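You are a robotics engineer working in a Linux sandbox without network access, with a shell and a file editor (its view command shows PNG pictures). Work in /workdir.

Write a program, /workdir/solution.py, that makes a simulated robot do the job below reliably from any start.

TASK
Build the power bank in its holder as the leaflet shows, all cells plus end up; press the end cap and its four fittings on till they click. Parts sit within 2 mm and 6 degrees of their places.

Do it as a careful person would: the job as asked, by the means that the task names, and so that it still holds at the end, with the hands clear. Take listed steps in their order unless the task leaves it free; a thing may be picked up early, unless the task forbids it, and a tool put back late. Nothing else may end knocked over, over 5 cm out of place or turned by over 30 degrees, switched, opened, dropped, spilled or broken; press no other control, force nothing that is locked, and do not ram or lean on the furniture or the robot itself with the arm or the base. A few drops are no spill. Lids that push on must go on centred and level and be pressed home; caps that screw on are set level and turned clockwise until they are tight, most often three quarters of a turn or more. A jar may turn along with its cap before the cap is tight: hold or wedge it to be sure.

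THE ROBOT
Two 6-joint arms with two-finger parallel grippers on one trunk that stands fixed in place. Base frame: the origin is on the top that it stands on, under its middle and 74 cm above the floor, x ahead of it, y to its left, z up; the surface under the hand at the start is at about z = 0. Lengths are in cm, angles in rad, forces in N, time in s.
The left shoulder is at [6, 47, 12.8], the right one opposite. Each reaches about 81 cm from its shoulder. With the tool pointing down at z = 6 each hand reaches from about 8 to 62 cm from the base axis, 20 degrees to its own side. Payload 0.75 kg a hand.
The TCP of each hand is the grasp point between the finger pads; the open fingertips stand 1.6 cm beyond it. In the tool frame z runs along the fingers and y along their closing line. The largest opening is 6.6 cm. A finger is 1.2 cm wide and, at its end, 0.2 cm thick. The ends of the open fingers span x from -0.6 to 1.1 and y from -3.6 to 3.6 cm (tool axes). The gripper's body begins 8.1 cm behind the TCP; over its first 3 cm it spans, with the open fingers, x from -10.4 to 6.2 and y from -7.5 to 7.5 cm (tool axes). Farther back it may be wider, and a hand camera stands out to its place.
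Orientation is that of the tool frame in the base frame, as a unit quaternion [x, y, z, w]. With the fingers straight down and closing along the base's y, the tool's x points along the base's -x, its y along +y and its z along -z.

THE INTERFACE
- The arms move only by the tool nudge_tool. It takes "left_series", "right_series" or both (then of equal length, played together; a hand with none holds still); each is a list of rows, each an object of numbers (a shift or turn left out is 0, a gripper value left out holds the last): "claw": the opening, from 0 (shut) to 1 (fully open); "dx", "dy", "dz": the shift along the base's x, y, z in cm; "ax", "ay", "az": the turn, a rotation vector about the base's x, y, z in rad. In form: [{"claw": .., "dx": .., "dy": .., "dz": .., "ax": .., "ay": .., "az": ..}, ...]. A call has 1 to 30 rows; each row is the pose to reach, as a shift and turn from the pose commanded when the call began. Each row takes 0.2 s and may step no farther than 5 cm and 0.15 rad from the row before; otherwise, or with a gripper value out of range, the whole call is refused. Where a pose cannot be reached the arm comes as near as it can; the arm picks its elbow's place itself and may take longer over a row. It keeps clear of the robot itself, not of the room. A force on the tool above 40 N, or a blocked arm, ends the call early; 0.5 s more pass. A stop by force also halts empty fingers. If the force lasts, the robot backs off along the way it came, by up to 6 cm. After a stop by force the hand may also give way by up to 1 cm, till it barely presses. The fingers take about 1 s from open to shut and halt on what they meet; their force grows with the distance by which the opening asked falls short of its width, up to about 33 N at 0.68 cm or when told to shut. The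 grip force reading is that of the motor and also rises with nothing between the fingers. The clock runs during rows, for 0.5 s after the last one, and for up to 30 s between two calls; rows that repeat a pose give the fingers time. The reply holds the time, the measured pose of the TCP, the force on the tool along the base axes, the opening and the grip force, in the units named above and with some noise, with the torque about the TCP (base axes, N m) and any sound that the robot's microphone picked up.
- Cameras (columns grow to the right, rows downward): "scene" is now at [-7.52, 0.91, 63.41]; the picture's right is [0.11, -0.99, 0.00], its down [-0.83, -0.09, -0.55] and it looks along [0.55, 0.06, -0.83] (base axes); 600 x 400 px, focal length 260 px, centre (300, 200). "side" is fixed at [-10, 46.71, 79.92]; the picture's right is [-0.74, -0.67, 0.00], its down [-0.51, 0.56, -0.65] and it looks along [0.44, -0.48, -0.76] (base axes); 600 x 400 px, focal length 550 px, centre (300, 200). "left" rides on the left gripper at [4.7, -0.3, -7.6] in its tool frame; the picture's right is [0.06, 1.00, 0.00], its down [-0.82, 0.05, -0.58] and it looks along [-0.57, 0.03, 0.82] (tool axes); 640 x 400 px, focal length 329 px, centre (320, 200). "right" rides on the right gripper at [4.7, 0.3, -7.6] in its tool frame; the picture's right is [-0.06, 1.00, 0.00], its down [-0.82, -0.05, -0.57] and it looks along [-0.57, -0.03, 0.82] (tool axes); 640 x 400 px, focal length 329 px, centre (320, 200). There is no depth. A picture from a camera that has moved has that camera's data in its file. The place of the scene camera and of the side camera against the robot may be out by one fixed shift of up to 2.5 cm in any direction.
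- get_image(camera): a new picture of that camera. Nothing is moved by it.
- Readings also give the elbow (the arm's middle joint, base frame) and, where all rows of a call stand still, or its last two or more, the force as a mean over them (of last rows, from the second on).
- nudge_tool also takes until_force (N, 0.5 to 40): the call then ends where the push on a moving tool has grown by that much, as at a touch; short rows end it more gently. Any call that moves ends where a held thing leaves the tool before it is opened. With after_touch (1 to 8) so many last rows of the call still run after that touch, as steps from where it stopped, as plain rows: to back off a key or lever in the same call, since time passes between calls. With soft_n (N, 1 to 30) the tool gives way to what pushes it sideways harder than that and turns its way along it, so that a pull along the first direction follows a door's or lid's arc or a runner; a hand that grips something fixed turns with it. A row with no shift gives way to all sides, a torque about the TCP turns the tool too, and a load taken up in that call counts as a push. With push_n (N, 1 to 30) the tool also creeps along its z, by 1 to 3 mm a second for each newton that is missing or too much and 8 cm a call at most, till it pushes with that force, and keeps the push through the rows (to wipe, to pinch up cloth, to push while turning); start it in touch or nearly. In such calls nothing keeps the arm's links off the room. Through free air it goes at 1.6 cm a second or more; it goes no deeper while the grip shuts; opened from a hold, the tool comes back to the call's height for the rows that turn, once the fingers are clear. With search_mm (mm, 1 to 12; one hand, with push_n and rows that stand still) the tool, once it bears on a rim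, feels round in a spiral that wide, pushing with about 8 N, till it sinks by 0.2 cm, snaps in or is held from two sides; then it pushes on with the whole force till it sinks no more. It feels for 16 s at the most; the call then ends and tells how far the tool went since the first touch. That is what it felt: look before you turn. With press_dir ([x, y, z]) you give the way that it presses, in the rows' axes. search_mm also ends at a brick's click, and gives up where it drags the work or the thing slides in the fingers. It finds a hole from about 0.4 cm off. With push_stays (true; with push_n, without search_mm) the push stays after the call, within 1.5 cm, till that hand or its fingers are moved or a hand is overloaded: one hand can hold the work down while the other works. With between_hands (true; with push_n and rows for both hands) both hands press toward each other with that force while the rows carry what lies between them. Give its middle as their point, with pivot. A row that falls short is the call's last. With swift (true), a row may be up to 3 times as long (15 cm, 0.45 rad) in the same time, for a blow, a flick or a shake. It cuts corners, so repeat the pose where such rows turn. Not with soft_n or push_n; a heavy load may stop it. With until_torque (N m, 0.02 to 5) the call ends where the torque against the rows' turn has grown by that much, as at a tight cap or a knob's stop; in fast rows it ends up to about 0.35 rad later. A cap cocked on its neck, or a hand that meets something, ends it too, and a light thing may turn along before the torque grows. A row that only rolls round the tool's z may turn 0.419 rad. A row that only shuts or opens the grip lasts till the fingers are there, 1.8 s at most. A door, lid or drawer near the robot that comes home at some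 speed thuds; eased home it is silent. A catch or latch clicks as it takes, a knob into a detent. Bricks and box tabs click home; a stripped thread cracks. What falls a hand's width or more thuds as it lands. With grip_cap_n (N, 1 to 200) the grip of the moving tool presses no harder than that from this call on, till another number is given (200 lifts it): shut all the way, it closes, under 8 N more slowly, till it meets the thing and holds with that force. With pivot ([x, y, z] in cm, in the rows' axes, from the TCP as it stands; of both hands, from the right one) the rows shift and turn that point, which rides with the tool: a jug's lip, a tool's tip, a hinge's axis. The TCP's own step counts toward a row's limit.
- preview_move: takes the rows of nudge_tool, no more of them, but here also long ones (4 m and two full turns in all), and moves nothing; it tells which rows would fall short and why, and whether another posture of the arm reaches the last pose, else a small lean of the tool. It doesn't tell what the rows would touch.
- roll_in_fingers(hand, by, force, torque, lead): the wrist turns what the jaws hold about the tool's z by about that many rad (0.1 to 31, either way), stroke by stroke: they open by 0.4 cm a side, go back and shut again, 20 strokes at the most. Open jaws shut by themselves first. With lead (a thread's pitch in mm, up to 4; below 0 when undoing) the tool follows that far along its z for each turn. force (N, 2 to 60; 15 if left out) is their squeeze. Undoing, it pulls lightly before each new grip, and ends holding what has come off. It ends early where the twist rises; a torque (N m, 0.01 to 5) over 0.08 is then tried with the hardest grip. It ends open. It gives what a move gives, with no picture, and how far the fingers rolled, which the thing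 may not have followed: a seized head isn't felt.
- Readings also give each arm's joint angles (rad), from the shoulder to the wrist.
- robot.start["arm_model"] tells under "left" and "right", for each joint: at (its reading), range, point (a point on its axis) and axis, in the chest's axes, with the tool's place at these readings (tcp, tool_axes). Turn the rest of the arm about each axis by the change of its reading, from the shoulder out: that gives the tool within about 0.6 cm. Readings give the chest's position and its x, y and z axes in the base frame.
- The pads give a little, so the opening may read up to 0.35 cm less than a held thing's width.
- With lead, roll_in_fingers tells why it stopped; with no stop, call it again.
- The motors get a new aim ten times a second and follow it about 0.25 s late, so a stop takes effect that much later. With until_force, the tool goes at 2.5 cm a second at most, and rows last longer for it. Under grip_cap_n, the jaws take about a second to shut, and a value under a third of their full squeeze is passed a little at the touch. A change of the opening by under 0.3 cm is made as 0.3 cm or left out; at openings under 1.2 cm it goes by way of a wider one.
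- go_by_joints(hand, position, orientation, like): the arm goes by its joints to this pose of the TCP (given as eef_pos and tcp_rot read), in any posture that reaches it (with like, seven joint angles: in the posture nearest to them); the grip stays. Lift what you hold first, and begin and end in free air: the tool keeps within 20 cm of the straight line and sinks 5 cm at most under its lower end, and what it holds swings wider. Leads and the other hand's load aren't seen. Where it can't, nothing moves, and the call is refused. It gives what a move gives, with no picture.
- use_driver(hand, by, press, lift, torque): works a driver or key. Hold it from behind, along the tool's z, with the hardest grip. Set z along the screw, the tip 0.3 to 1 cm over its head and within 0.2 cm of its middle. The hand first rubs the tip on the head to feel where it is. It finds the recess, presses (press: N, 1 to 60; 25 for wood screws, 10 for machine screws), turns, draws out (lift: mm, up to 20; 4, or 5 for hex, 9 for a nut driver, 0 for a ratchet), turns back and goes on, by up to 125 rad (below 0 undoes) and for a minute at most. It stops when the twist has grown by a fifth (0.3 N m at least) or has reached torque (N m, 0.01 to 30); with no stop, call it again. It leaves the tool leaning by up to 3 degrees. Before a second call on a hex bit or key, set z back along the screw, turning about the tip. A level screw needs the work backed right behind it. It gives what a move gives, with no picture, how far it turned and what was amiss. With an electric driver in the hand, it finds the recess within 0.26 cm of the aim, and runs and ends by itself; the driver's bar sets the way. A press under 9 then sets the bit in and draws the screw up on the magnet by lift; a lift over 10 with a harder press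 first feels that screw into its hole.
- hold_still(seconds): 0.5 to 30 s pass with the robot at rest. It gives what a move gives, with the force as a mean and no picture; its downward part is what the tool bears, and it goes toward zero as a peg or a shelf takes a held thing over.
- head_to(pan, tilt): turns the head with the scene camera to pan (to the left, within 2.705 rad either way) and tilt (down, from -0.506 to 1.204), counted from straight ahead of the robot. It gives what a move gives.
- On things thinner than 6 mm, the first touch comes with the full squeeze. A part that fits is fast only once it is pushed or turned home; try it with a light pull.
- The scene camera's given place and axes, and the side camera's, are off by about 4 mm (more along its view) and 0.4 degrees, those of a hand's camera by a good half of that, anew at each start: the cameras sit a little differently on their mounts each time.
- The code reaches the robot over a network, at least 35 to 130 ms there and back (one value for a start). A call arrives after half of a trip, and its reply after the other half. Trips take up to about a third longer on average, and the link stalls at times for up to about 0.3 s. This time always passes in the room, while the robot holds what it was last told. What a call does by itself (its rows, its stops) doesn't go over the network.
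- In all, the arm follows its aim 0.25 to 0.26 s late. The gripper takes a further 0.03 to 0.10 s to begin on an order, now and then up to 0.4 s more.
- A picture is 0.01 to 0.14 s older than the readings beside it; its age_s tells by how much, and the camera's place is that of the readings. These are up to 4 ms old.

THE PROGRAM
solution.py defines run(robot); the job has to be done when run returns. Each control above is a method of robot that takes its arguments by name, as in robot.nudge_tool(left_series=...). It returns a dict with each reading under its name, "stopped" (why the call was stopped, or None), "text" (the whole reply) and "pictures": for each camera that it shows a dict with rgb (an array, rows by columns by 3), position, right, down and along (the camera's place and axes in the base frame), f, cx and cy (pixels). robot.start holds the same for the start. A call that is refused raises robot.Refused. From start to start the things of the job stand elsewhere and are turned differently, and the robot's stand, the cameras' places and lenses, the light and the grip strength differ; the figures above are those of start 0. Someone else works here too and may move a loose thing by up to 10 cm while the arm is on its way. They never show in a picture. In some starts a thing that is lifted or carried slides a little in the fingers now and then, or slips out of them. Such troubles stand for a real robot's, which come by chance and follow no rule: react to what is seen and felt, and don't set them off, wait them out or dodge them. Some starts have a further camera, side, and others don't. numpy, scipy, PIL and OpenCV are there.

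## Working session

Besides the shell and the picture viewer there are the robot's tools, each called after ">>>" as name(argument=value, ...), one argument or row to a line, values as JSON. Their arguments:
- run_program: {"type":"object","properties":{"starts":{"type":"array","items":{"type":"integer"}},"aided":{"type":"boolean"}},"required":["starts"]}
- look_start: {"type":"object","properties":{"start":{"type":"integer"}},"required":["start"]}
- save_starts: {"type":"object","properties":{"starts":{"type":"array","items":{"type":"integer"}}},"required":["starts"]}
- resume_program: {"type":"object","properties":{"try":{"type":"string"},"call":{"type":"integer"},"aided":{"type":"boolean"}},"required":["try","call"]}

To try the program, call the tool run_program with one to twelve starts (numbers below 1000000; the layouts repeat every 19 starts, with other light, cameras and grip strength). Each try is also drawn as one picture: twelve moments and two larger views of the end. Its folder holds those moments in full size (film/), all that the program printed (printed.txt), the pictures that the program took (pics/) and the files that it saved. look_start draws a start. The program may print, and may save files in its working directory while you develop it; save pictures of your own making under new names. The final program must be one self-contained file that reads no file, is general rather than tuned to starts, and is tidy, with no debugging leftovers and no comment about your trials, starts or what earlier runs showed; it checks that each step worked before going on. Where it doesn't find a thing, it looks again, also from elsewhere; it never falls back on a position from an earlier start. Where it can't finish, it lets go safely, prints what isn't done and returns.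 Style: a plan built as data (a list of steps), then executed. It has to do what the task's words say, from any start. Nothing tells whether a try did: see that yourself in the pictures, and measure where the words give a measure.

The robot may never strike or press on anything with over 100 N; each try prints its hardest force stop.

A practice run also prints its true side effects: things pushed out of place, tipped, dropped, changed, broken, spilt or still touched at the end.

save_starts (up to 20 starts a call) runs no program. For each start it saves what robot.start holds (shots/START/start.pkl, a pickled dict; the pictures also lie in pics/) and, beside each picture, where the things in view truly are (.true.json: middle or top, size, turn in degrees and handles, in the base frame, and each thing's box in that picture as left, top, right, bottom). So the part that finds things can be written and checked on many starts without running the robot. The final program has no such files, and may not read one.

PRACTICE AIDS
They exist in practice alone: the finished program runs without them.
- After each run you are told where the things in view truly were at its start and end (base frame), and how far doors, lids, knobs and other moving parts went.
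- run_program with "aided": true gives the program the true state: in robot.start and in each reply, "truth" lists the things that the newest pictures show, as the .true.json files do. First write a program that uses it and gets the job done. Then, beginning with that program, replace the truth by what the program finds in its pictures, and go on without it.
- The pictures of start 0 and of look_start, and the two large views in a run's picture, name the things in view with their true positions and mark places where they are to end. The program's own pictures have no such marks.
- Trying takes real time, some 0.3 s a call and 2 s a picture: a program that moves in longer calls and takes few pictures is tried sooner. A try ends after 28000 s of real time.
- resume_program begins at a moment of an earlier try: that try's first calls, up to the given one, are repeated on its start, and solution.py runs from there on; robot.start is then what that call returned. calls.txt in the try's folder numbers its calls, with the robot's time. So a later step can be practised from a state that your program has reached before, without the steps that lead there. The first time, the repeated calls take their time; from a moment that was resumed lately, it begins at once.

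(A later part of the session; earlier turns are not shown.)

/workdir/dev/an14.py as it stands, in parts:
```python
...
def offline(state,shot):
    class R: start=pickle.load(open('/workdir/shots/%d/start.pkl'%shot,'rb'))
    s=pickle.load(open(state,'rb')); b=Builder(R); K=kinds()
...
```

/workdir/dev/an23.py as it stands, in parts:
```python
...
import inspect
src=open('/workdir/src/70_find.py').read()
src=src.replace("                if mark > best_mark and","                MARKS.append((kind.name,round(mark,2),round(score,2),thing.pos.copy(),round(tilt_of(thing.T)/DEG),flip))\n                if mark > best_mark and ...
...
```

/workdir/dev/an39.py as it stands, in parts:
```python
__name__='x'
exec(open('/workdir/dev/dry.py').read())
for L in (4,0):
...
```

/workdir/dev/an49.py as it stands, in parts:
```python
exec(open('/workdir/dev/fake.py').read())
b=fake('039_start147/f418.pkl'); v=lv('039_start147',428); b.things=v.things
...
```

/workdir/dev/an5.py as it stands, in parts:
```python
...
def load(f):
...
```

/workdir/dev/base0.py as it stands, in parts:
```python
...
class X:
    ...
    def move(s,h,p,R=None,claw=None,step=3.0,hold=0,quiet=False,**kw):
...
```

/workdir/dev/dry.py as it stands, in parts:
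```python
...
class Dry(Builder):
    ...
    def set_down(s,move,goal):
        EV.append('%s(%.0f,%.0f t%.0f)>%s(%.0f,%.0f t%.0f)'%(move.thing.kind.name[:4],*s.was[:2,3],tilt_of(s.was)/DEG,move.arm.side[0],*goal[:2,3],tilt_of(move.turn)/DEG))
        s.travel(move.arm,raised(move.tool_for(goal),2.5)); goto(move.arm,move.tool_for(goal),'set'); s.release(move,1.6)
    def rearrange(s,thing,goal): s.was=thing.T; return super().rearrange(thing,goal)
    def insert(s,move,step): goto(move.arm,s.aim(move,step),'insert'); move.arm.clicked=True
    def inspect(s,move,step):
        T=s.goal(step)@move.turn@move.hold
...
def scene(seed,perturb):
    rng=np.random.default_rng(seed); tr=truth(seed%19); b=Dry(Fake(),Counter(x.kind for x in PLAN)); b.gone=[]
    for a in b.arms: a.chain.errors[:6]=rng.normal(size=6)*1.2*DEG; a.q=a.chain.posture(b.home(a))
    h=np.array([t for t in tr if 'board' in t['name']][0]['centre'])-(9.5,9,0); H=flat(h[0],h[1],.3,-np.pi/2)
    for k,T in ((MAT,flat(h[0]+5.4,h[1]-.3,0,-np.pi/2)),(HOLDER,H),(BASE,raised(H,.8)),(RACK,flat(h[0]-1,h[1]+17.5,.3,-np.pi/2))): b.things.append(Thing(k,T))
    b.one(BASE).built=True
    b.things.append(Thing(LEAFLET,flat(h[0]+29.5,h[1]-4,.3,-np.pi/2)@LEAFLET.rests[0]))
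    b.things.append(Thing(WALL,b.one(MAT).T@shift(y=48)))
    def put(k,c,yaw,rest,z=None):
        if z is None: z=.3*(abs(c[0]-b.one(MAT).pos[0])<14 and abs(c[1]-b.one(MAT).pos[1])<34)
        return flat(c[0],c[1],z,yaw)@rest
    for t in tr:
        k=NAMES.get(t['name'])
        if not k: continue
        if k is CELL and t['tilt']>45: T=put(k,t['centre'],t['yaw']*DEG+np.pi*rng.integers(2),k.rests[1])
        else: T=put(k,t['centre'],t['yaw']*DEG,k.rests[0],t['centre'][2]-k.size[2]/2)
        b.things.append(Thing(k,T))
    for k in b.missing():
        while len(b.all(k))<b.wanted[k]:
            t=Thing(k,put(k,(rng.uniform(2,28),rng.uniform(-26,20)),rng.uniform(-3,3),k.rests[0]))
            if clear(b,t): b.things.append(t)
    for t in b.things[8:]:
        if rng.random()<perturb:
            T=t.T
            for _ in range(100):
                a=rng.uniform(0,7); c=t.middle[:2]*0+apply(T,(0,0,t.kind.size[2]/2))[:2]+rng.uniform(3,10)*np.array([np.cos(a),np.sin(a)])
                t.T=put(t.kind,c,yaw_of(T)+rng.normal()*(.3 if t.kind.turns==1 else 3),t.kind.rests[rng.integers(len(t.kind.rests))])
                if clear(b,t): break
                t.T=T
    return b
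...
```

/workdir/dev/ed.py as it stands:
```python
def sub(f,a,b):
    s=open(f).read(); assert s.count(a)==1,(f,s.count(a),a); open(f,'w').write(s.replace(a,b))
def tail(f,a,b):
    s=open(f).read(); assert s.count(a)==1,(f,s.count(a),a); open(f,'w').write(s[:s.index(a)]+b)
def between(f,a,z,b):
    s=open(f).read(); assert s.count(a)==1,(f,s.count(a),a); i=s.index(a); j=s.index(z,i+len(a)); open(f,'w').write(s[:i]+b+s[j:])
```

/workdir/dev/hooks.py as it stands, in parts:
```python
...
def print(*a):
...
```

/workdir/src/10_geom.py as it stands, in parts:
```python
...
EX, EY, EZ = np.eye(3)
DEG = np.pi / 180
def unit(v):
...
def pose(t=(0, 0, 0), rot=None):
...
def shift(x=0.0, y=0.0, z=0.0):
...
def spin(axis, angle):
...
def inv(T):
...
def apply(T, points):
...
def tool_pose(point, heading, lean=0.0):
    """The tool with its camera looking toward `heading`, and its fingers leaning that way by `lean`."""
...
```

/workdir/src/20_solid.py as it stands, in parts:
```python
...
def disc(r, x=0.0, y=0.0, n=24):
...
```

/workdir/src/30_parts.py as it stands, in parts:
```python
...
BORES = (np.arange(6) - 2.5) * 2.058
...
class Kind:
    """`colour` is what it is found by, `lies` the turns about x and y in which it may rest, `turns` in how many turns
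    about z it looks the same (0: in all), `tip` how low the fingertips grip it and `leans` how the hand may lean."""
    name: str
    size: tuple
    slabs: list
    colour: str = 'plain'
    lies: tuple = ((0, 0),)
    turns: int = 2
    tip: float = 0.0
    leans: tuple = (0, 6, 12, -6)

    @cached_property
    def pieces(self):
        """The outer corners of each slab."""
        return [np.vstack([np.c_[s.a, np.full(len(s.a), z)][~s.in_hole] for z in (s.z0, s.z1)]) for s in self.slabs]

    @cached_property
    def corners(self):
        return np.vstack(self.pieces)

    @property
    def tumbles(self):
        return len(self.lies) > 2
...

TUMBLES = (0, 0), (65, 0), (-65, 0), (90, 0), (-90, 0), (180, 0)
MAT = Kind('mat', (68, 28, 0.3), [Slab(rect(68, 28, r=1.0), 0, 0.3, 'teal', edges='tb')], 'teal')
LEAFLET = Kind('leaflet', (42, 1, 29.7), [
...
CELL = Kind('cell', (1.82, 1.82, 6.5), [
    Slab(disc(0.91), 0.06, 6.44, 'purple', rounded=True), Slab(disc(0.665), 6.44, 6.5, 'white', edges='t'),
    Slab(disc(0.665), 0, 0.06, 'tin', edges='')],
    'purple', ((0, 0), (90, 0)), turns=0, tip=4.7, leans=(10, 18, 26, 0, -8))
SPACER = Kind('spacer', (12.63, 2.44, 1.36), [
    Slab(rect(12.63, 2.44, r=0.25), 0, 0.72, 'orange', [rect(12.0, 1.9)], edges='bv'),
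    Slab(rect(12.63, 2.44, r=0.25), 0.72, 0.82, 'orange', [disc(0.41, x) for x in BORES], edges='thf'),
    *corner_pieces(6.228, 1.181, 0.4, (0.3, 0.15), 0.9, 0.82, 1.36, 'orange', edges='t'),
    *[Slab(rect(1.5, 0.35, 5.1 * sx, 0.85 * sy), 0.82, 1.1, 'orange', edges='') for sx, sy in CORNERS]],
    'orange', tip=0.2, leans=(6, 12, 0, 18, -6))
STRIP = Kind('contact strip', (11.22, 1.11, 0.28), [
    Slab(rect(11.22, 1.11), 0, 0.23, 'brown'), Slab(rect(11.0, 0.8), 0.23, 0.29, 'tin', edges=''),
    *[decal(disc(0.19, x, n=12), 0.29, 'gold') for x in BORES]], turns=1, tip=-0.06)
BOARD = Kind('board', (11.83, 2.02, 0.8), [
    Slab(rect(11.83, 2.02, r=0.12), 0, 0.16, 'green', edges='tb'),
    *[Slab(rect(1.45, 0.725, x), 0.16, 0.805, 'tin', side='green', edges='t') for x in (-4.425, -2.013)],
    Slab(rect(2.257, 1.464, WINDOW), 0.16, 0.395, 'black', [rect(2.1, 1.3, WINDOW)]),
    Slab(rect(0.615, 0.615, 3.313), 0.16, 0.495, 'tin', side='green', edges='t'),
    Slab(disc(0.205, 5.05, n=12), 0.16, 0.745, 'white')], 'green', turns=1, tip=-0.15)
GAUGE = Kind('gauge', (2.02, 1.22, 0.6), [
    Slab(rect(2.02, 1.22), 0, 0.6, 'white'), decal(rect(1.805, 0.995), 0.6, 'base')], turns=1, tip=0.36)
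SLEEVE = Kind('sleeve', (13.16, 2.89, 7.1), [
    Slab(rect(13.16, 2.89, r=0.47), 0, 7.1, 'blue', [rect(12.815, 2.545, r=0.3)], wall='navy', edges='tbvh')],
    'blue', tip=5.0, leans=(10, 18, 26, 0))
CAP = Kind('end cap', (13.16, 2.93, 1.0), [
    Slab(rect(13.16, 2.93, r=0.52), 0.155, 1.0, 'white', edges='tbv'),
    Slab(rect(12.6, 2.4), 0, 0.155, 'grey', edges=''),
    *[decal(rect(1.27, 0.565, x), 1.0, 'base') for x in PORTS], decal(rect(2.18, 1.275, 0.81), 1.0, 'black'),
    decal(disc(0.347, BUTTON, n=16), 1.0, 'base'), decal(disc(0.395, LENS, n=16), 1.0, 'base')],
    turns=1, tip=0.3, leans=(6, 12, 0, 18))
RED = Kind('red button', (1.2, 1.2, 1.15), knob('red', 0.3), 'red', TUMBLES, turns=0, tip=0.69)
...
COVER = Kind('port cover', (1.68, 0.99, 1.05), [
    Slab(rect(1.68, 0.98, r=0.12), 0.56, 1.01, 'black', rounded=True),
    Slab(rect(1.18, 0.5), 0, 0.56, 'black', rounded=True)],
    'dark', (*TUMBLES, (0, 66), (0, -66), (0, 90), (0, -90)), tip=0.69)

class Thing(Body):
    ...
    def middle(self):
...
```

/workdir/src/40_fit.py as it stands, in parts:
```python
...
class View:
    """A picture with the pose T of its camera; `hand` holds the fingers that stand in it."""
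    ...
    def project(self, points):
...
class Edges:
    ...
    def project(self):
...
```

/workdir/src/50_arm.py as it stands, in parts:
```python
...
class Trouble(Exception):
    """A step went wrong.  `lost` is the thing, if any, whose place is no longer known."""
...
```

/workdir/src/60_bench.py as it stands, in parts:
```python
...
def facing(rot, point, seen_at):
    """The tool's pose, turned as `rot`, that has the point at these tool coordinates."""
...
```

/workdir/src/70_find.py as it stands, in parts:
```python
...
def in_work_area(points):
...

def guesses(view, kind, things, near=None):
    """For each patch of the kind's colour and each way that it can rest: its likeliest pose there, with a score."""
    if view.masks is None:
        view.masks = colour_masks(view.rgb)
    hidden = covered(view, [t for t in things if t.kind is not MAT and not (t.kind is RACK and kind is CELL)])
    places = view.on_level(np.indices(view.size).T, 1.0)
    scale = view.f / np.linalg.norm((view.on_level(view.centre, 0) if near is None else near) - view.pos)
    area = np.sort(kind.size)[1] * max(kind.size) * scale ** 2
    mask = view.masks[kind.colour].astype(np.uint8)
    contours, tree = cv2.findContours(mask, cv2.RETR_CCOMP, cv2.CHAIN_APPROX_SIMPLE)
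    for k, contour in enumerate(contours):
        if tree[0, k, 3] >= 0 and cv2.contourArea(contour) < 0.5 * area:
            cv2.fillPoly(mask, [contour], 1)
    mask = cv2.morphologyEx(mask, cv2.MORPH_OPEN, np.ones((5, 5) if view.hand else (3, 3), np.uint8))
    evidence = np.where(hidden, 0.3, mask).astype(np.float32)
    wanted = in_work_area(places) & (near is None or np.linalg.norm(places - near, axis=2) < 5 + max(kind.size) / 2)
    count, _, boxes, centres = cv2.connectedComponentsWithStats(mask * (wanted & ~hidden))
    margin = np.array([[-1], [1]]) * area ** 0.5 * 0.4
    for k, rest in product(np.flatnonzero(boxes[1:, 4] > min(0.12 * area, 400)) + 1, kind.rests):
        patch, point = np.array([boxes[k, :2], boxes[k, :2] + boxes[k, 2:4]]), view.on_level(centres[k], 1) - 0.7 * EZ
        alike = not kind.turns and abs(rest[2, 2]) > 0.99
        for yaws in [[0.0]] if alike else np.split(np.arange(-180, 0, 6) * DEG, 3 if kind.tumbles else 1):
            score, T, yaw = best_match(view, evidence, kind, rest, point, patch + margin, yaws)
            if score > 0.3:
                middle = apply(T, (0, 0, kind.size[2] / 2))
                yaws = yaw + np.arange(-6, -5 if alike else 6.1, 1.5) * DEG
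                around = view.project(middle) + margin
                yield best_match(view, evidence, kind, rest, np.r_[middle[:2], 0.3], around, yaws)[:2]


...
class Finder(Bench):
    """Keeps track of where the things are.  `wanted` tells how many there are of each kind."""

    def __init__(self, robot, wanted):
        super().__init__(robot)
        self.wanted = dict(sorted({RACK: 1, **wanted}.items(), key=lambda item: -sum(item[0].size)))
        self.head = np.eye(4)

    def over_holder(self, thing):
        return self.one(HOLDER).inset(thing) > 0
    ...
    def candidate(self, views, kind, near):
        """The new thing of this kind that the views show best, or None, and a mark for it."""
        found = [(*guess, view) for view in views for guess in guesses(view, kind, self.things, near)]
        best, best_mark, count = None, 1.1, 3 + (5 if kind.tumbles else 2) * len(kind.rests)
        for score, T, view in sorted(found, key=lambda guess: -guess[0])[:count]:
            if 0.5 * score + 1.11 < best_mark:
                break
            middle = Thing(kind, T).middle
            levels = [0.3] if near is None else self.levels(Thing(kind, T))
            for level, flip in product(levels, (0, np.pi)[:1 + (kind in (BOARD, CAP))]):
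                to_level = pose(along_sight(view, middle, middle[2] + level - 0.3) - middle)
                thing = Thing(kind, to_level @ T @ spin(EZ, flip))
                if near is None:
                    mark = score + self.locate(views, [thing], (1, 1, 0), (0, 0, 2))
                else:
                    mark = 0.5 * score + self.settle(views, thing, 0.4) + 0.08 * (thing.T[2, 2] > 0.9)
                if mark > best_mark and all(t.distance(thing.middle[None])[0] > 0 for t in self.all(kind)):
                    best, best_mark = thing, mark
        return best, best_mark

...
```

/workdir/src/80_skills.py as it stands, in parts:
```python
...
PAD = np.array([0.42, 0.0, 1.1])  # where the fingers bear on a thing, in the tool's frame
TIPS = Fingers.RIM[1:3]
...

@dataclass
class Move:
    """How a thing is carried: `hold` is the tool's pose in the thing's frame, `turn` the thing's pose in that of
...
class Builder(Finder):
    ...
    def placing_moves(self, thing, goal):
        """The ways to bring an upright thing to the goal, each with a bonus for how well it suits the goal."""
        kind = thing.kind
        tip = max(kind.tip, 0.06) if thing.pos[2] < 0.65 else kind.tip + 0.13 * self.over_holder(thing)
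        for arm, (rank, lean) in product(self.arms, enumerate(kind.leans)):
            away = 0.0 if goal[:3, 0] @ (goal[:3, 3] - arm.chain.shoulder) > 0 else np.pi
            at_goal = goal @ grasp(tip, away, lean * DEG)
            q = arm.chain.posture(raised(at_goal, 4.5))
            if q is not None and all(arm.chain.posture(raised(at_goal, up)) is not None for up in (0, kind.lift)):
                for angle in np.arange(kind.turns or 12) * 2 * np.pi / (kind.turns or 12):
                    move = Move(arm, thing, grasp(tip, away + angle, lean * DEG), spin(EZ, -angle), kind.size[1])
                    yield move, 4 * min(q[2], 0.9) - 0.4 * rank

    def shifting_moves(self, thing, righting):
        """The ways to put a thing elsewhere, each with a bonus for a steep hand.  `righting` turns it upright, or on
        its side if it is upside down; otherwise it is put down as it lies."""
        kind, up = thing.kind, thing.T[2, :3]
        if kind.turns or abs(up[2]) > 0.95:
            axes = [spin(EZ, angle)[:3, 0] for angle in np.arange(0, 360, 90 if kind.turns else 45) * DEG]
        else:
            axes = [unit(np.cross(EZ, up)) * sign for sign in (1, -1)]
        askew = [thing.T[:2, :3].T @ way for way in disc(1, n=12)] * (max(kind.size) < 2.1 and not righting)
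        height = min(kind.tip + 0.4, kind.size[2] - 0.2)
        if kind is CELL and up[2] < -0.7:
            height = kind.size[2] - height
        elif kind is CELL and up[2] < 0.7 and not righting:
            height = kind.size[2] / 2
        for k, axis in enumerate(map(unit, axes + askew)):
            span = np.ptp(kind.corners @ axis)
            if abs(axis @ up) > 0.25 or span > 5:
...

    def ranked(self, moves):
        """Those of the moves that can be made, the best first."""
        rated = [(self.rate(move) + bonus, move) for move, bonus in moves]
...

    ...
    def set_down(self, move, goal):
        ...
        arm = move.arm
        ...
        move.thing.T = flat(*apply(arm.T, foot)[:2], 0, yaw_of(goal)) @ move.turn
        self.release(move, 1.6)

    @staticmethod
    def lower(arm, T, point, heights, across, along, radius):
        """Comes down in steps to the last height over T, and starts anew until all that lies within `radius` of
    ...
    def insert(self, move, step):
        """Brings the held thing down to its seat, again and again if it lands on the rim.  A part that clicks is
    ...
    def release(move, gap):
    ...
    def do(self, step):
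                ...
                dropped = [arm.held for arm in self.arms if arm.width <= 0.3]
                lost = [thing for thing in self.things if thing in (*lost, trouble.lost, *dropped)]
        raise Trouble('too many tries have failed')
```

```bash
cd /workdir && cat > dev/e60.py <<'E'
import sys; sys.path.insert(0,'/workdir/dev')
from ed import *
f='/workdir/src/80_skills.py'
sub(f,'''@dataclass
class Move:''','''def pinches(thing, righting):
    """How a thing can be gripped as it lies: the closing line and the point in its own frame, and a penalty."""
    kind, up = thing.kind, thing.T[2, :3]
    heights, rolls = [min(kind.tip + 0.4, kind.size[2] - 0.2)], [0]
    if kind is CELL and up[2] < -0.7:
        heights = [kind.size[2] - heights[0]]
    elif kind is CELL and up[2] < 0.7:
        heights, rolls = (heights[0], 5.9, 4.0) if righting else (3.25, 0.7, 5.8), (0, 20, -20)
    if kind.turns or abs(up[2]) > 0.95:
        axes = [(spin(EZ, angle * DEG)[:3, 0], 0) for angle in range(0, 360, 90 if kind.turns else 45)]
    else:
        axes = [(apply(spin(EZ, roll * DEG), np.cross(EZ, up) * sign), abs(roll) / 8)
                for roll, sign in product(rolls, (1, -1))]
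    if max(kind.size) < 2.1 and not righting:
        axes += [(thing.T[:2, :3].T @ way, 3) for way in disc(1, n=12)]
    for (axis, penalty), height in product(axes, heights):
        if abs(unit(axis) @ up) < 0.36:
            yield unit(axis), height * EZ, penalty + 2 * (height != heights[0])


@dataclass
class Move:''')
between(f,'''        kind, up = thing.kind, thing.T[2, :3]
        if kind.turns or abs(up[2]) > 0.95:
            axes = [spin(EZ, angle)[:3, 0]''','''    def ranked(self, moves):''','''        kind = thing.kind
        for axis, point, penalty in pinches(thing, righting):
            span, across = np.ptp(kind.corners @ axis), thing.T[:3, :3] @ axis
            if not righting:
                rests = [pose(rot=thing.T[:3, :3])]
            else:
                rests = [np.eye(4)] if thing.T[2, 2] > -0.35 else [spin(axis, sign * np.pi / 2) for sign in (1, -1)]
            roll = spin(unit(np.cross(across, EZ)), np.arcsin(across[2]))
            tips = np.vstack([TIPS + side * (span / 2 + 0.7) * EY for side in (1, -1)])
            for rest, lean in product(map(kind.resting, rests), range(-60, 61, 15) if span < 5 else ()):
                rot = roll @ tool_pose((0, 0, 0), np.arctan2(-across[0], across[1]), lean * DEG)
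                hold = inv(thing.T) @ facing(rot, apply(thing.T, point), PAD)
                steepness = [-(T @ hold)[2, 2] for T in (thing.T, rest)]
                if min(steepness) > 0.45:
                    lows = [apply(T @ hold, tips)[:, 2].min() - apply(T, kind.corners)[:, 2].min()
                            for T in (thing.T, rest)]
                    hold = hold @ shift(z=min(0, *[(low - 0.08) / steep for low, steep in zip(lows, steepness)]))
                    for arm in self.arms:
                        yield Move(arm, thing, hold, rest, span), 6 * min(steepness) - penalty

''')
E
python3 dev/e60.py && export OMP_NUM_THREADS=1 OPENBLAS_NUM_THREADS=1 && python3 dev/an49.py | awk '$0 !~ /-inf/' | cut -c1-200 | tail -20; (timeout 500 python3 dev/dry.py 1000 1040 0.4 > v/dryB1.txt 2>&1 &  timeout 500 python3 dev/dry.py 1040 1080 0.4 > v/dryB2.txt 2>&1; wait); cat v/dryB1.txt v/dryB2.txt | wc -l; grep -h FAIL v/dryB1.txt v/dryB2.txt | cut -c1-330; grep -h "^1013\|^1028\|^1030\|^1033\|^1049" v/dryB?.txt | cut -c1-300
```

```text
False [ 0.58 -0.08 -0.81] [0.73 0.49 0.47] [ 0.37  0.5   1.72 -0.4   0.35 -1.79] True {'leaflet': np.float64(0.12)} 1.52 3
False [ 0.37 -0.2  -0.91] [0.86 0.46 0.24] [ 0.28  0.55  1.54  0.18  0.63 -2.39] True {'leaflet': np.float64(0.13)} 1.25 3
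False [ 0.13 -0.32 -0.94] [0.92 0.39 0.  ] [ 0.21  0.67  1.29  0.37  0.99 -2.57] True {} 1.18 3
False [-0.11 -0.4  -0.91] [ 0.92  0.29 -0.24] [ 0.16  0.86  0.96  0.48  1.38 -2.61] True {} 1.15 3
False [-0.11 -0.4  -0.91] [-0.92 -0.29  0.24] [0.17 0.8  1.08 0.48 1.32 0.52] True {} 1.88 3
False [ 0.13 -0.32 -0.94] [-0.92 -0.39 -0.  ] [0.23 0.63 1.37 0.38 0.95 0.57] True {} 1.88 3
False [ 0.37 -0.2  -0.91] [-0.86 -0.46 -0.24] [0.31 0.51 1.6  0.18 0.6  0.77] True {} 1.77 3
False [ 0.58 -0.08 -0.81] [-0.73 -0.49 -0.47] [ 0.4   0.46  1.78 -0.45  0.35  1.42] True {} 1.42 3
False [ 0.75  0.05 -0.66] [-0.56 -0.5  -0.66] [ 0.5   0.47  1.89 -1.46  0.43  2.48] True {'leaflet': np.float64(0.11), 'contact strip': np.float64(0.11)} 0.85 3
False [-0.35 -0.47 -0.81] [-0.86 -0.18  0.47] [0.16 0.94 0.88 0.58 1.62 0.53] True {} 1.78 3
False [-0.11 -0.4  -0.91] [-0.92 -0.29  0.24] [0.2  0.72 1.22 0.49 1.25 0.51] True {} 1.89 3
False [ 0.13 -0.32 -0.94] [-0.92 -0.39 -0.  ] [0.26 0.57 1.49 0.39 0.89 0.59] True {} 1.87 3
False [ 0.37 -0.2  -0.91] [-0.86 -0.46 -0.24] [0.34 0.46 1.7  0.16 0.56 0.82] True {} 1.74 3
False [ 0.58 -0.08 -0.81] [-0.73 -0.49 -0.47] [ 0.45  0.41  1.85 -0.55  0.34  1.57] True {} 1.34 3
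False [ 0.75  0.05 -0.66] [-0.56 -0.5  -0.66] [ 0.55  0.43  1.95 -1.49  0.46  2.56] True {} 0.81 3
False [-0.11 -0.4  -0.91] [-0.92 -0.29  0.24] [0.15 0.9  0.89 0.47 1.41 0.54] True {} 1.86 3
False [ 0.13 -0.32 -0.94] [-0.92 -0.39 -0.  ] [0.2  0.7  1.25 0.37 1.01 0.57] True {} 1.88 3
False [ 0.37 -0.2  -0.91] [-0.86 -0.46 -0.24] [0.27 0.57 1.5  0.19 0.65 0.73] True {'leaflet': np.float64(0.13)} 1.79 3
False [ 0.58 -0.08 -0.81] [-0.73 -0.49 -0.47] [ 0.36  0.5   1.69 -0.35  0.36  1.29] True {'leaflet': np.float64(0.12)} 1.48 3
False [ 0.75  0.05 -0.66] [-0.56 -0.5  -0.66] [ 0.45  0.51  1.82 -1.41  0.39  2.39] True {'leaflet': np.float64(0.11)} 0.90 3
80
1013 L6 16s ok | cell(23,9 t90)>l(8,12 t90); cell(8,15 t90)>l(8,12 t0); red (19,8 t65)>r(14,-12 t0); port(21,-8 t65)>l(14,12 t65); port(14,12 t65)>l(14,12 t0); port(26,-18 t65)>r(14,-12 t0)
1028 L2 7s ok | cell(60,23 t90)>l(41,36 t0); cell(36,22 t90)>l(41,36 t0); cell(15,15 t90)>l(14,12 t0); yell(27,-11 t65)>r(14,-12 t0); port(31,-20 t90)>r(14,-12 t0)
1030 L4 9s ok | cell(26,20 t90)>l(41,36 t0); cell(25,24 t90)>l(41,36 t0)
1033 L7 14s ok | cell(37,15 t90)>l(11,12 t90); cell(11,9 t90)>l(14,12 t0); red (26,-22 t65)>r(14,-12 t0); yell(28,-14 t65)>r(14,-12 t65); yell(14,-13 t65)>r(14,-12 t0); port(19,-24 t90)>r(14,-12 t0)
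1049 L4 24s ok | cell(9,-2 t90)>l(5,15 t90); cell(2,15 t90)>l(2,12 t0); red (24,-17 t90)>r(5,-12 t90); red (5,-12 t90)>r(5,-12 t0); port(14,-10 t90)>r(5,-15 t90); port(4,-15 t90)>r(5,-12 t0)
```

```bash
cd /workdir && cp -r src keep/src_039a && sed -n 1,175p src/40_fit.py
```

```text
# ---------------------------------------------------------------- fitting shapes to pictures

class View:
    """A picture with the pose T of its camera; `hand` holds the fingers that stand in it."""

    def __init__(self, picture, T=None, hand=None):
        self.rgb = np.asarray(picture['rgb'], np.float32) / 255
        self.f = picture['f']
        self.centre = np.array([picture['cx'], picture['cy']]) - 0.5
        self.size = np.array(self.rgb.shape[1::-1])
        axes = np.array([picture[k] for k in ('right', 'down', 'along')], float).T
        self.read = pose(picture['position'], Rotation.from_matrix(axes).as_matrix())
        self.T = self.read.copy() if T is None else T
        self.hand, self.masks = hand, None

    @property
    def pos(self):
        return self.T[:3, 3]

    def project(self, points):
        p = apply(inv(self.T), points)
        return p[..., :2] / np.maximum(p[..., 2:], 0.5) * self.f + self.centre

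    def rays(self, uv):
        uv = np.asarray(uv, float)
        return np.concatenate([(uv - self.centre) / self.f, np.ones(uv.shape[:-1] + (1,))], -1) @ self.T[:3, :3].T

    def on_level(self, uv, z):
        d = self.rays(uv)
        return self.pos + d * ((z - self.pos[2]) / np.minimum(d[..., 2:], -1e-3))

    def inside(self, uv, margin=0):
        return ((uv >= margin) & (uv <= self.size - 1 - margin)).all(-1)

    def sample(self, uv, image=None):
        uv = np.asarray(uv, np.float32)
        return cv2.remap(self.rgb if image is None else image, uv[..., 0], uv[..., 1], cv2.INTER_LINEAR,
                         borderMode=cv2.BORDER_REPLICATE)

    def look(self, uv, scene):
        """Depth and colour that the scene should show at these pixels."""
        d = self.rays(uv)
        reach = -self.pos[2] / np.minimum(d[:, 2], -1e-3)
        colour = np.tile(paint('wood'), (len(d), 1))
        for body in scene:
            body.cast(self.pos, d, reach, colour)
        if self.hand is not None:
            self.hand.cast(uv, reach, colour)
        return reach, colour


class Edges:
    """The edge points of a body that show in a view, each with the change of colour to expect across it."""

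    def __init__(self, view, body, scene, spacing=4.0):
        self.view, self.body = view, body
        eye = apply(inv(body.T), view.pos)
        found = []
        for slab in body.slabs:
            near = np.linalg.norm(np.clip(eye, slab.lo, slab.hi) - eye)
            found.append(slab.samples(eye, spacing * max(near, 6) / view.f))
        self.p, self.way = (np.vstack(part) for part in zip(*found))
        uv, normal, depth = self.project()
        self.keep(view.inside(uv, 4) & (depth > 2))
        uv, normal, depth = self.project()
        n = len(uv)
        probes = np.vstack([uv + normal * s for s in (-0.4, 0.4, -2.0, 2.0)])
        reach, colour = view.look(probes, scene if body in scene else [body, *scene])
        reach, colour = reach.reshape(4, n), colour.reshape(4, n, 4)
        shading, colour = colour[0, :, 3] == colour[1, :, 3], colour[..., :3]
        slack = 0.04 + 2.5 * depth / view.f + 0.25 * np.abs(self.way[:, 2])
        beyond = reach - depth
        shows = (beyond[:2].min(0) > -slack) & (np.abs(beyond[:2]).min(0) < slack) & (beyond.min(0) > -1.5)
        change, wide = colour[1] - colour[0], colour[3] - colour[2]
        alone = np.linalg.norm(change - wide, axis=1) < 0.4 * np.linalg.norm(change, axis=1)
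        grey = change.mean(1, keepdims=True)
        hue = [c / (c.mean(1, keepdims=True) + 0.08) for c in colour[:2]]
        tinted = np.linalg.norm(np.diff(hue[1] - hue[0], axis=1), axis=1)[:, None] > 0.3
        self.tint = unit(np.where(tinted, change - 0.7 * grey, change))
        self.contrast = np.abs((change * self.tint).sum(1))
        self.trust = np.where(alone, 1.0, 0.25) * np.where(tinted[:, 0] | (np.abs(grey[:, 0]) > 0.3), 1.0, 0.6)
        self.trust[shading] *= 0.25
        free = ~view.hand.at(view.hand.near, uv) if view.hand is not None else True
        self.keep(shows & free & (self.contrast > 0.05))

    def __len__(self):
        return len(self.p)

    def keep(self, which):
        for key in ('p', 'way', 'tint', 'contrast', 'trust'):
            if hasattr(self, key):
                setattr(self, key, getattr(self, key)[which])

    def project(self):
        to_view = inv(self.view.T) @ self.body.T
        p, way = apply(to_view, self.p), self.way @ to_view[:3, :3].T
        depth = np.maximum(p[:, 2:], 0.5)
        along = unit(way[:, :2] - p[:, :2] * way[:, 2:] / depth)
        return p[:, :2] / depth * self.view.f + self.view.centre, along[:, ::-1] * (1, -1), p[:, 2]

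    def slopes(self, span):
        """Offsets across each edge point, and how strongly the picture changes there as expected."""
        uv, normal, _ = self.project()
        s = np.arange(-span - 2, span + 2.1, 0.5)
        line = uv[:, None] + normal[:, None] * s[:, None]
        aside = normal[:, None, ::-1] * (1, -1)
        profile = sum(self.view.sample(line + aside * k) for k in (-1.2, 0, 1.2)) / 3
        slope = gaussian_filter1d(np.einsum('nsc,nc->ns', profile, self.tint), 1.2, axis=1, order=1) * 2
        level = gaussian_filter1d(profile.mean(2), 3.0, axis=1)
        return s, slope, slope / (0.012 + 0.05 * level + 0.06 * self.contrast[:, None])

    def measure(self, span):
        """Finds each point's edge in the picture: where it lies, and how sure that is."""
        uv, normal, _ = self.project()
        s, slope, strength = self.slopes(span)
        mid, left, right = slope[:, 1:-1], slope[:, :-2], slope[:, 2:]
        strength, s = strength[:, 1:-1], s[1:-1]
        score = np.where((mid > left) & (mid >= right) & (strength > 0.12),
                         np.minimum(np.abs(strength), 2.0) ** 0.7 * np.exp(-(s / span) ** 2), 0)
        row, best = np.arange(len(uv)), score.argmax(1)
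        l, m, r = left[row, best], mid[row, best], right[row, best]
        offset = s[best] + np.clip(0.25 * (r - l) / np.maximum(2 * m - l - r, 1e-9), -0.25, 0.25)
        self.seen, self.normal = uv + normal * offset[:, None], normal
        self.sure = np.where(score[row, best] > 0, np.minimum(strength[row, best], 1.0), 0)

    def misfit(self):
        """The pixel errors, and their derivatives by a motion of the body in the camera's frame."""
        p = apply(inv(self.view.T) @ self.body.T, self.p)
        xy = p[:, :2] / p[:, 2:]
        error = ((xy * self.view.f + self.view.centre - self.seen) * self.normal).sum(1)
        by_shift = np.c_[self.normal, -(xy * self.normal).sum(1)] * self.view.f / p[:, 2:]
        return error, np.c_[by_shift, np.cross(p, by_shift)]

    def agreement(self):
        """The share of the expected edges that the picture shows where they should be."""
        if not len(self):
            return 0.0
        self.measure(2.0)
        good = (np.abs(self.misfit()[0]) < 1.0) * np.minimum(self.sure * 3, 1)
        return float((good * self.trust).sum() / self.trust.sum())


def pooled(edges):
    """The agreement of all these edges together; none if they are too few to tell."""
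    count = sum(map(len, edges))
    return sum(e.agreement() * len(e) for e in edges) / count if count > 10 else 0.0


def adjoint(T):
    """Carries a small motion (shift, turn) from the frame T into the frame that T is given in."""
    R, t = T[:3, :3], T[:3, 3]
    return np.block([[R, np.cross(t, R, axisb=0, axisc=0)], [np.zeros((3, 3)), R]])


def spread(cm, deg):
    """The covariance of a pose that is unsure by these shifts and turns."""
    return np.diag(np.maximum(np.r_[np.broadcast_to(cm, 3), np.broadcast_to(deg, 3) * DEG], 1e-4) ** 2)


class Free:
    """An unknown motion of some views and bodies together, about the frame `about`, with its covariance."""

    def __init__(self, members, about, cov):
        self.members, self.about, self.cov = members, about.copy(), cov
        self.weight, self.x = np.linalg.inv(cov), np.zeros(6)

    def advance(self, dx):
        motion = self.about @ step6(dx) @ inv(self.about)
        self.about = self.about @ step6(dx)
        self.x = self.x + dx
        for member in self.members:
            member.T = tidy(motion @ member.T)
```

```bash
cd /workdir && cat > dev/e61.py <<'E'
import sys; sys.path.insert(0,'/workdir/dev')
from ed import *
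f='/workdir/src/30_parts.py'
sub(f,'''    """`colour` is what it is found by, `lies` the turns about x and y in which it may rest, `turns` in how many turns
    about z it looks the same (0: in all), `tip` how low the fingertips grip it and `leans` how the hand may lean."""''',
'''    """`colour` is what it is found by, `lies` the turns about x and y in which it may rest and `falls` further ones
    after a fall, `turns` in how many turns about z it looks the same (0: in all), `tip` how low the fingertips grip
    it and `leans` how the hand may lean."""''')
sub(f,'''    lies: tuple = ((0, 0),)
''','''    lies: tuple = ((0, 0),)
    falls: tuple = ()
''')
sub(f,'''    @cached_property
    def rests(self):
        return [self.resting(spin(EX, x * DEG) @ spin(EY, y * DEG)) for x, y in self.lies]
''','''    def rests(self, fallen=False):
        return [self.resting(spin(EX, x * DEG) @ spin(EY, y * DEG)) for x, y in self.lies + self.falls * fallen]
''')
sub(f,'''TUMBLES = (0, 0), (65, 0), (-65, 0), (90, 0), (-90, 0), (180, 0)
''','''UPSIDE_DOWN, ON_A_SIDE, ON_AN_END = ((180, 0),), ((90, 0), (-90, 0)), ((0, 90), (0, -90))
TUMBLES = (0, 0), (65, 0), (-65, 0), *ON_A_SIDE, *UPSIDE_DOWN
''')
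sub(f,"'orange', tip=0.2, leans","'orange', falls=UPSIDE_DOWN, tip=0.2, leans")
sub(f,"for x in BORES]], turns=1, tip=-0.06)","for x in BORES]], falls=UPSIDE_DOWN, turns=1, tip=-0.06)")
sub(f,"'white')], 'green', turns=1, tip=-0.15)","'white')], 'green', falls=UPSIDE_DOWN, turns=1, tip=-0.15)")
sub(f,"0.6, 'base')], turns=1, tip=0.36)","0.6, 'base')],\n    falls=ON_A_SIDE + UPSIDE_DOWN, turns=1, tip=0.36)")
sub(f,"    turns=1, tip=0.3, leans","    falls=UPSIDE_DOWN, turns=1, tip=0.3, leans")
sub(f,"(0, -66), (0, 90), (0, -90)), tip","(0, -66), *ON_AN_END), tip")
f='/workdir/src/70_find.py'
sub(f,'''def guesses(view, kind, things, near=None):
    """For each patch of the kind's colour and each way that it can rest: its likeliest pose there, with a score."""''',
'''def guesses(view, kind, rests, things, near=None):
    """For each patch of the kind's colour and each of these rests: its likeliest pose there, with a score."""''')
sub(f,"+ 1, kind.rests):","+ 1, rests):")
sub(f,'''    """Keeps track of where the things are.  `wanted` tells how many there are of each kind."""''',
'''    """Keeps track of where the things are.  `wanted` tells how many there are of each kind, `fallen` holds the
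    kinds that have slipped out of the fingers."""''')
sub(f,"        self.head = np.eye(4)\n","        self.head, self.fallen = np.eye(4), set()\n")
sub(f,'''        found = [(*guess, view) for view in views for guess in guesses(view, kind, self.things, near)]
        best, best_mark, count = None, 1.1, 3 + (5 if kind.tumbles else 2) * len(kind.rests)
''','''        rests = kind.rests(kind in self.fallen)
        found = [(*guess, view) for view in views for guess in guesses(view, kind, rests, self.things, near)]
        best, best_mark, count = None, 1.1, 3 + (5 if kind.tumbles else 2) * len(rests)
''')
f='/workdir/src/80_skills.py'
between(f,'''def pinches(thing, righting):''','''@dataclass
class Move:''','''def pinches(thing, righting):
    """How a thing can be gripped as it lies: the closing line and the point in its own frame, and a penalty.
    A long thing that is to be turned over is gripped near an end."""
    kind, up = thing.kind, thing.T[2, :3]
    xs, heights, rolls = [0], [min(kind.tip + 0.4, kind.size[2] - 0.2)], [0]
    if kind is CELL and up[2] < -0.7:
        heights = [kind.size[2] - heights[0]]
    elif kind is CELL and up[2] < 0.7:
        heights, rolls = (heights[0], 5.9, 4.0) if righting else (3.25, 0.7, 5.8), (0, 20, -20)
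    elif kind.size[0] > 10 and up[2] < -0.35 and righting:
        xs = [end * (kind.size[0] / 2 - 1.2) for end in (1, -1)]
    if kind.turns or abs(up[2]) > 0.95:
        axes = [(spin(EZ, angle * DEG)[:3, 0], 0) for angle in range(0, 360, 90 if kind.turns else 45)]
    else:
        axes = [(apply(spin(EZ, roll * DEG), np.cross(EZ, up) * sign), abs(roll) / 8)
                for roll, sign in product(rolls, (1, -1))]
    if max(kind.size) < 2.1 and not righting:
        axes += [(thing.T[:2, :3].T @ way, 3) for way in disc(1, n=12)]
    for (axis, penalty), x, height in product(axes, xs, heights):
        if abs(unit(axis) @ up) < 0.36 and np.ptp(kind.corners @ unit(axis)) < 5:
            yield unit(axis), np.array([x, 0, height]), penalty + 2 * (height != heights[0])


def rests_after(thing, axis, point, righting):
    """How a thing that is gripped so may be put down.  `righting` turns it upright, or on its side if it is upside
    down; one held at its end is left to topple onto the spot.  Otherwise it is put down as it lies."""
    resting = thing.kind.resting
    if not righting:
        return [resting(pose(rot=thing.T[:3, :3]))]
    if point[0]:
        return [shift(x=-0.8 * point[0]) @ resting(spin(EY, -75 * DEG * np.sign(point[0])))]
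    return [np.eye(4)] if thing.T[2, 2] > -0.35 else [resting(spin(axis, sign * np.pi / 2)) for sign in (1, -1)]


''')
between(f,'''    def shifting_moves(self, thing, righting):''','''                rot = roll @ tool_pose''','''    def shifting_moves(self, thing, righting):
        """The ways to put a thing elsewhere, each with a bonus for a steep hand."""
        kind = thing.kind
        for axis, point, penalty in pinches(thing, righting):
            span, across = np.ptp(kind.corners @ axis), thing.T[:3, :3] @ axis
            roll = spin(unit(np.cross(across, EZ)), np.arcsin(across[2]))
            tips = np.vstack([TIPS + side * (span / 2 + 0.7) * EY for side in (1, -1)])
            for rest, lean in product(rests_after(thing, axis, point, righting), range(-60, 61, 15)):
''')
sub(f,'''        self.release(move, 1.6)
''','''        self.release(move, 1.6)
        if move.thing.middle[2] > 4.5:
            raise Trouble('the %s has been left to topple' % move.thing.kind.name, move.thing)
''')
sub(f,'''                lost = [thing for thing in self.things if thing in (*lost, trouble.lost, *dropped)]
''','''                lost = [thing for thing in self.things if thing in (*lost, trouble.lost, *dropped)]
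                self.fallen |= {thing.kind for thing in dropped if thing}
''')
E
python3 dev/e61.py && grep -n "rests" src/*.py dev/hooks.py dev/dry.py | cut -c1-160; python3 - <<'E'
exec(open('/workdir/dev/off.py').read())
for k in (CELL,SPACER,STRIP,BOARD,GAUGE,SLEEVE,CAP,RED,COVER): print(k.name, np.abs(k.resting(np.eye(4))-np.eye(4)).max())
E
```

```text
src/10_geom.py:5:part is then picked up, measured in the fingers against its place, lowered until it rests, pressed if it has to
src/30_parts.py:56:    def rests(self, fallen=False):
src/50_arm.py:165:        """Runs through a list of joint angles, and rests for some rows at its end."""
src/70_find.py:80:def guesses(view, kind, rests, things, near=None):
src/70_find.py:81:    """For each patch of the kind's colour and each of these rests: its likeliest pose there, with a score."""
src/70_find.py:98:    for k, rest in product(np.flatnonzero(boxes[1:, 4] > min(0.12 * area, 400)) + 1, rests):
src/70_find.py:169:        rests = kind.rests(kind in self.fallen)
src/70_find.py:170:        found = [(*guess, view) for view in views for guess in guesses(view, kind, rests, self.things, near)]
src/70_find.py:171:        best, best_mark, count = None, 1.1, 3 + (5 if kind.tumbles else 2) * len(rests)
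src/80_skills.py:49:def rests_after(thing, axis, point, righting):
src/80_skills.py:124:            for rest, lean in product(rests_after(thing, axis, point, righting), range(-60, 61, 15)):
src/80_skills.py:217:        """Goes down toward T till the point gets no lower.  Returns how high over T it rests, and how far the
dev/hooks.py:122:    e0=-arm.error(T,point); r=old(arm,T,point,depth,**k); log('  SINK',NCALL[0],'from',v6(e0),'rests %.2f owed %.2f'%r,'now',v6(-arm.error(T,po
dev/dry.py:55:    b.things.append(Thing(LEAFLET,flat(h[0]+29.5,h[1]-4,.3,-np.pi/2)@LEAFLET.rests[0]))
dev/dry.py:63:        if k is CELL and t['tilt']>45: T=put(k,t['centre'],t['yaw']*DEG+np.pi*rng.integers(2),k.rests[1])
dev/dry.py:64:        else: T=put(k,t['centre'],t['yaw']*DEG,k.rests[0],t['centre'][2]-k.size[2]/2)
dev/dry.py:68:            t=Thing(k,put(k,(rng.uniform(2,28),rng.uniform(-26,20)),rng.uniform(-3,3),k.rests[0]))
dev/dry.py:75:                t.T=put(t.kind,c,yaw_of(T)+rng.normal()*(.3 if t.kind.turns==1 else 3),t.kind.rests[rng.integers(len(t.kind.rests))])
cell 0.0
spacer 0.0
contact strip 0.0
board 0.0
gauge 0.0
sleeve 0.0
end cap 0.0
red button 0.0
port cover 0.0
```

```bash
cd /workdir && python3 - <<'E'
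import sys; sys.path.insert(0,'/workdir/dev')
from ed import *
f='/workdir/dev/dry.py'
s=open(f).read().replace('.rests[0]','.rests()[0]').replace('.rests[1]','.rests()[1]').replace('t.kind.rests[rng.integers(len(t.kind.rests))]','t.kind.rests(FALL)[rng.integers(len(t.kind.rests(FALL)))]')
s=s.replace("EV=[]\n","EV=[]; FALL=len(sys.argv)>4\n")
s=s.replace("'set'); s.release(move,1.6)\n","'set'); s.release(move,1.6)\n        if move.thing.middle[2]>4.5:\n            move.thing.T=goal; s.gone.append(move.thing); raise Trouble('toppled',move.thing)\n")
s=s.replace("if rng.random()<perturb:","if rng.random()<(perturb if not (FALL and t.kind.falls) else .6):")
open(f,'w').write(s)
E
export OMP_NUM_THREADS=1 OPENBLAS_NUM_THREADS=1; (timeout 500 python3 dev/dry.py 1000 1020 0.05 F > v/dryC1.txt 2>&1 &  timeout 500 python3 dev/dry.py 1020 1040 0.05 F > v/dryC2.txt 2>&1; wait); cat v/dryC1.txt v/dryC2.txt | sed 's/cell([^;]*;\?//g; s/port([^;]*;\?//g; s/  */ /g' | cut -c1-260
```

```text
1000 L12 11s ok | end (41,-24 t180)>r(11,-21 t75); toppled; yell(17,-9 t65)>r(14,-12 t0); 
1001 L13 10s ok | cont(51,23 t180)>l(41,39 t75); toppled x2; boar(42,10 t180)>l(11,12 t75)
1002 L14 23s ok | gaug(46,1 t180)>r(14,-12 t90); gaug(14,-12 t90)>l(14,12 t0); yell(-3,17 t90)>l(14,3 t90); yell(14,3 t90)>l(14,9 t0); 
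1003 L15 13s ok | spac(44,31 t180)>l(41,42 t75); toppled x3; boar(42,1 t180)>l(11,12 t75); gaug(41,12 t180)>l(41,36 t90); gaug(41,36 t90)>l(41,36 t0); end (36,-25 t180)>r(2,-27 t75)
1004 L16 12s ok | end (38,-13 t180)>r(8,-15 t75); toppled
1005 L17 10s ok | 
1006 L18 12s ok | spac(40,23 t180)>l(41,42 t75); toppled x2; boar(43,17 t180)>r(11,-18 t75); yell(3,-8 t0)>r(2,-12 t0); 
1007 L0 13s ok | spac(35,35 t180)>l(35,42 t75); toppled
1008 L1 9s ok | end (40,-8 t180)>l(8,15 t75); toppled; 
1009 L2 7s ok | boar(49,5 t180)>l(41,42 t75); toppled
1010 L3 16s ok | spac(29,27 t180)>l(41,42 t75); toppled; gaug(36,11 t180)>r(8,-21 t90); gaug(8,-21 t90)>r(5,-24 t0); 
1011 L4 11s ok | 
1012 L5 13s ok | gaug(34,16 t90)>l(41,36 t90); gaug(41,36 t90)>l(41,36 t0)
1013 L6 12s ok | boar(49,3 t0)>l(41,42 t0); gaug(43,5 t180)>r(8,-12 t90); gaug(8,-12 t90)>r(5,-12 t0)
1014 L7 12s ok | spac(33,33 t180)>l(41,45 t75); toppled x2; cont(47,28 t180)>l(41,39 t75); gaug(47,-2 t180)>l(14,12 t90); gaug(14,12 t90)>r(14,-12 t0)
1015 L8 10s ok | boar(46,15 t180)>l(41,42 t75); toppled; gaug(16,-22 t90)>r(14,-12 t0); 
1016 L9 8s ok | cont(42,20 t180)>l(41,39 t75); toppled
1017 L10 8s ok | 
1018 L11 11s ok | spac(39,35 t180)>l(41,42 t75); toppled x2; boar(43,4 t180)>r(5,-15 t75)
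1019 L12 11s ok | gaug(50,10 t90)>l(41,36 t90); gaug(41,36 t90)>l(41,36 t0); 
1020 L13 8s ok | 
1021 L14 17s ok | spac(26,29 t180)>l(41,42 t75); toppled; gaug(49,7 t180)>l(41,36 t90); gaug(41,36 t90)>l(41,36 t0); 
1022 L15 9s ok | cont(52,18 t180)>l(41,39 t75); toppled
1023 L16 15s ok | gaug(42,8 t180)>r(14,-12 t90); gaug(14,-12 t90)>l(14,12 t0); end (39,-28 t180)>r(2,-18 t75); toppled; 
1024 L17 13s ok | boar(37,3 t180)>l(41,42 t180); boar(41,42 t180)>l(41,42 t75); toppled
1025 L18 18s ok | spac(33,34 t180)>l(41,42 t75); toppled x2; cont(45,14 t180)>r(8,-15 t75); gaug(43,-2 t90)>r(14,-12 t90); gaug(14,-12 t90)>r(14,-12 t0); yell(15,20 t0)>l(11,6 t0); 
1026 L0 12s ok | spac(32,36 t180)>l(41,42 t75); toppled x2; end (48,-24 t180)>r(8,-15 t75)
1027 L1 12s ok | boar(40,19 t180)>l(41,45 t75); toppled x2; end (34,-23 t180)>r(8,-15 t75); 
1028 L2 12s ok | gaug(46,0 t90)>l(14,12 t90); gaug(14,12 t90)>r(11,-12 t0); end (34,-24 t180)>r(2,-18 t75); toppled
1029 L3 16s ok | gaug(27,11 t90)>l(5,12 t0); red (7,-16 t65)>l(2,12 t0); 
1030 L4 16s ok | gaug(40,2 t180)>r(5,-30 t90); gaug(5,-30 t90)>r(47,-36 t0); end (20,-22 t180)>r(2,18 t75); toppled
1031 L5 20s ok | spac(46,30 t180)>l(26,42 t75); toppled x3; boar(31,4 t180)>r(2,-30 t75); boar(2,-30 t0)>r(2,18 t0); gaug(34,12 t180)>r(8,-24 t90); gaug(8,-24 t90)>r(8,-24 t0); end (30,-26 t180)>l(2,18 t75)
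1032 L6 12s ok | gaug(50,4 t180)>l(41,36 t90); gaug(41,36 t90)>l(41,36 t0)
1033 L7 17s ok | cont(51,26 t180)>l(41,39 t75); toppled x2; end (37,-29 t180)>r(2,-30 t75); end (2,-30 t0)>r(8,15 t0); yell(25,-18 t180)>r(14,-12 t90); yell(14,-12 t90)>l(14,9 t0)
1034 L8 9s ok | spac(44,29 t180)>l(41,42 t75); toppled x2; cont(45,17 t180)>l(41,39 t75); gaug(20,-18 t90)>r(14,-15 t0)
1035 L9 15s ok | cont(54,28 t180)>l(41,39 t75); toppled x2; boar(37,-0 t180)>r(2,-18 t75); gaug(43,-1 t90)>r(14,-6 t90); gaug(14,-6 t90)>r(5,-12 t0)
1036 L10 10s ok | cont(29,20 t180)>l(41,39 t75); toppled x2; boar(32,2 t180)>l(41,42 t75)
1037 L11 7s ok | cont(49,14 t180)>l(41,39 t75); toppled
1038 L12 11s ok | end (35,-29 t180)>r(5,-18 t75); toppled; yell(19,-16 t65)>r(14,-12 t0); 
1039 L13 30s ok | spac(42,29 t180)>l(41,42 t75); toppled x3; cont(50,25 t180)>l(41,39 t75); boar(42,10 t180)>l(11,12 t75); gaug(49,2 t90)>r(5,-15 t90); gaug(5,-15 t90)>r(2,-12 t0)
```

```bash
cd /workdir && cat > dev/an51.py <<'E'
exec(open('/workdir/dev/off.py').read())
ims=[]
for s,cam in ((0,'side'),(1,'scene')):
    st=pickle.load(open('/workdir/shots/%d/start.pkl'%s,'rb')); v=View(st['pictures'][cam])
    im=cv2.resize((v.rgb[:,:,::-1]*255).astype(np.uint8),None,fx=1.3,fy=1.3)
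    for x in range(-10,71,10):
        for y in range(-60,71,10):
            u=(v.project(np.array([x,y,0.]))*1.3).astype(int); cv2.circle(im,tuple(map(int,u)),2,(0,0,255) if in_work_area(np.array([x,y])) else (255,0,0),-1)
            if y in(50,-40) or x==0: cv2.putText(im,'%d,%d'%(x,y),tuple(map(int,u)),0,.35,(0,0,0),1)
    ims.append(im)
cv2.imwrite('/workdir/v/an51.png',np.hstack(ims))
E
python3 dev/an51.py
```

```text
(no output)
```

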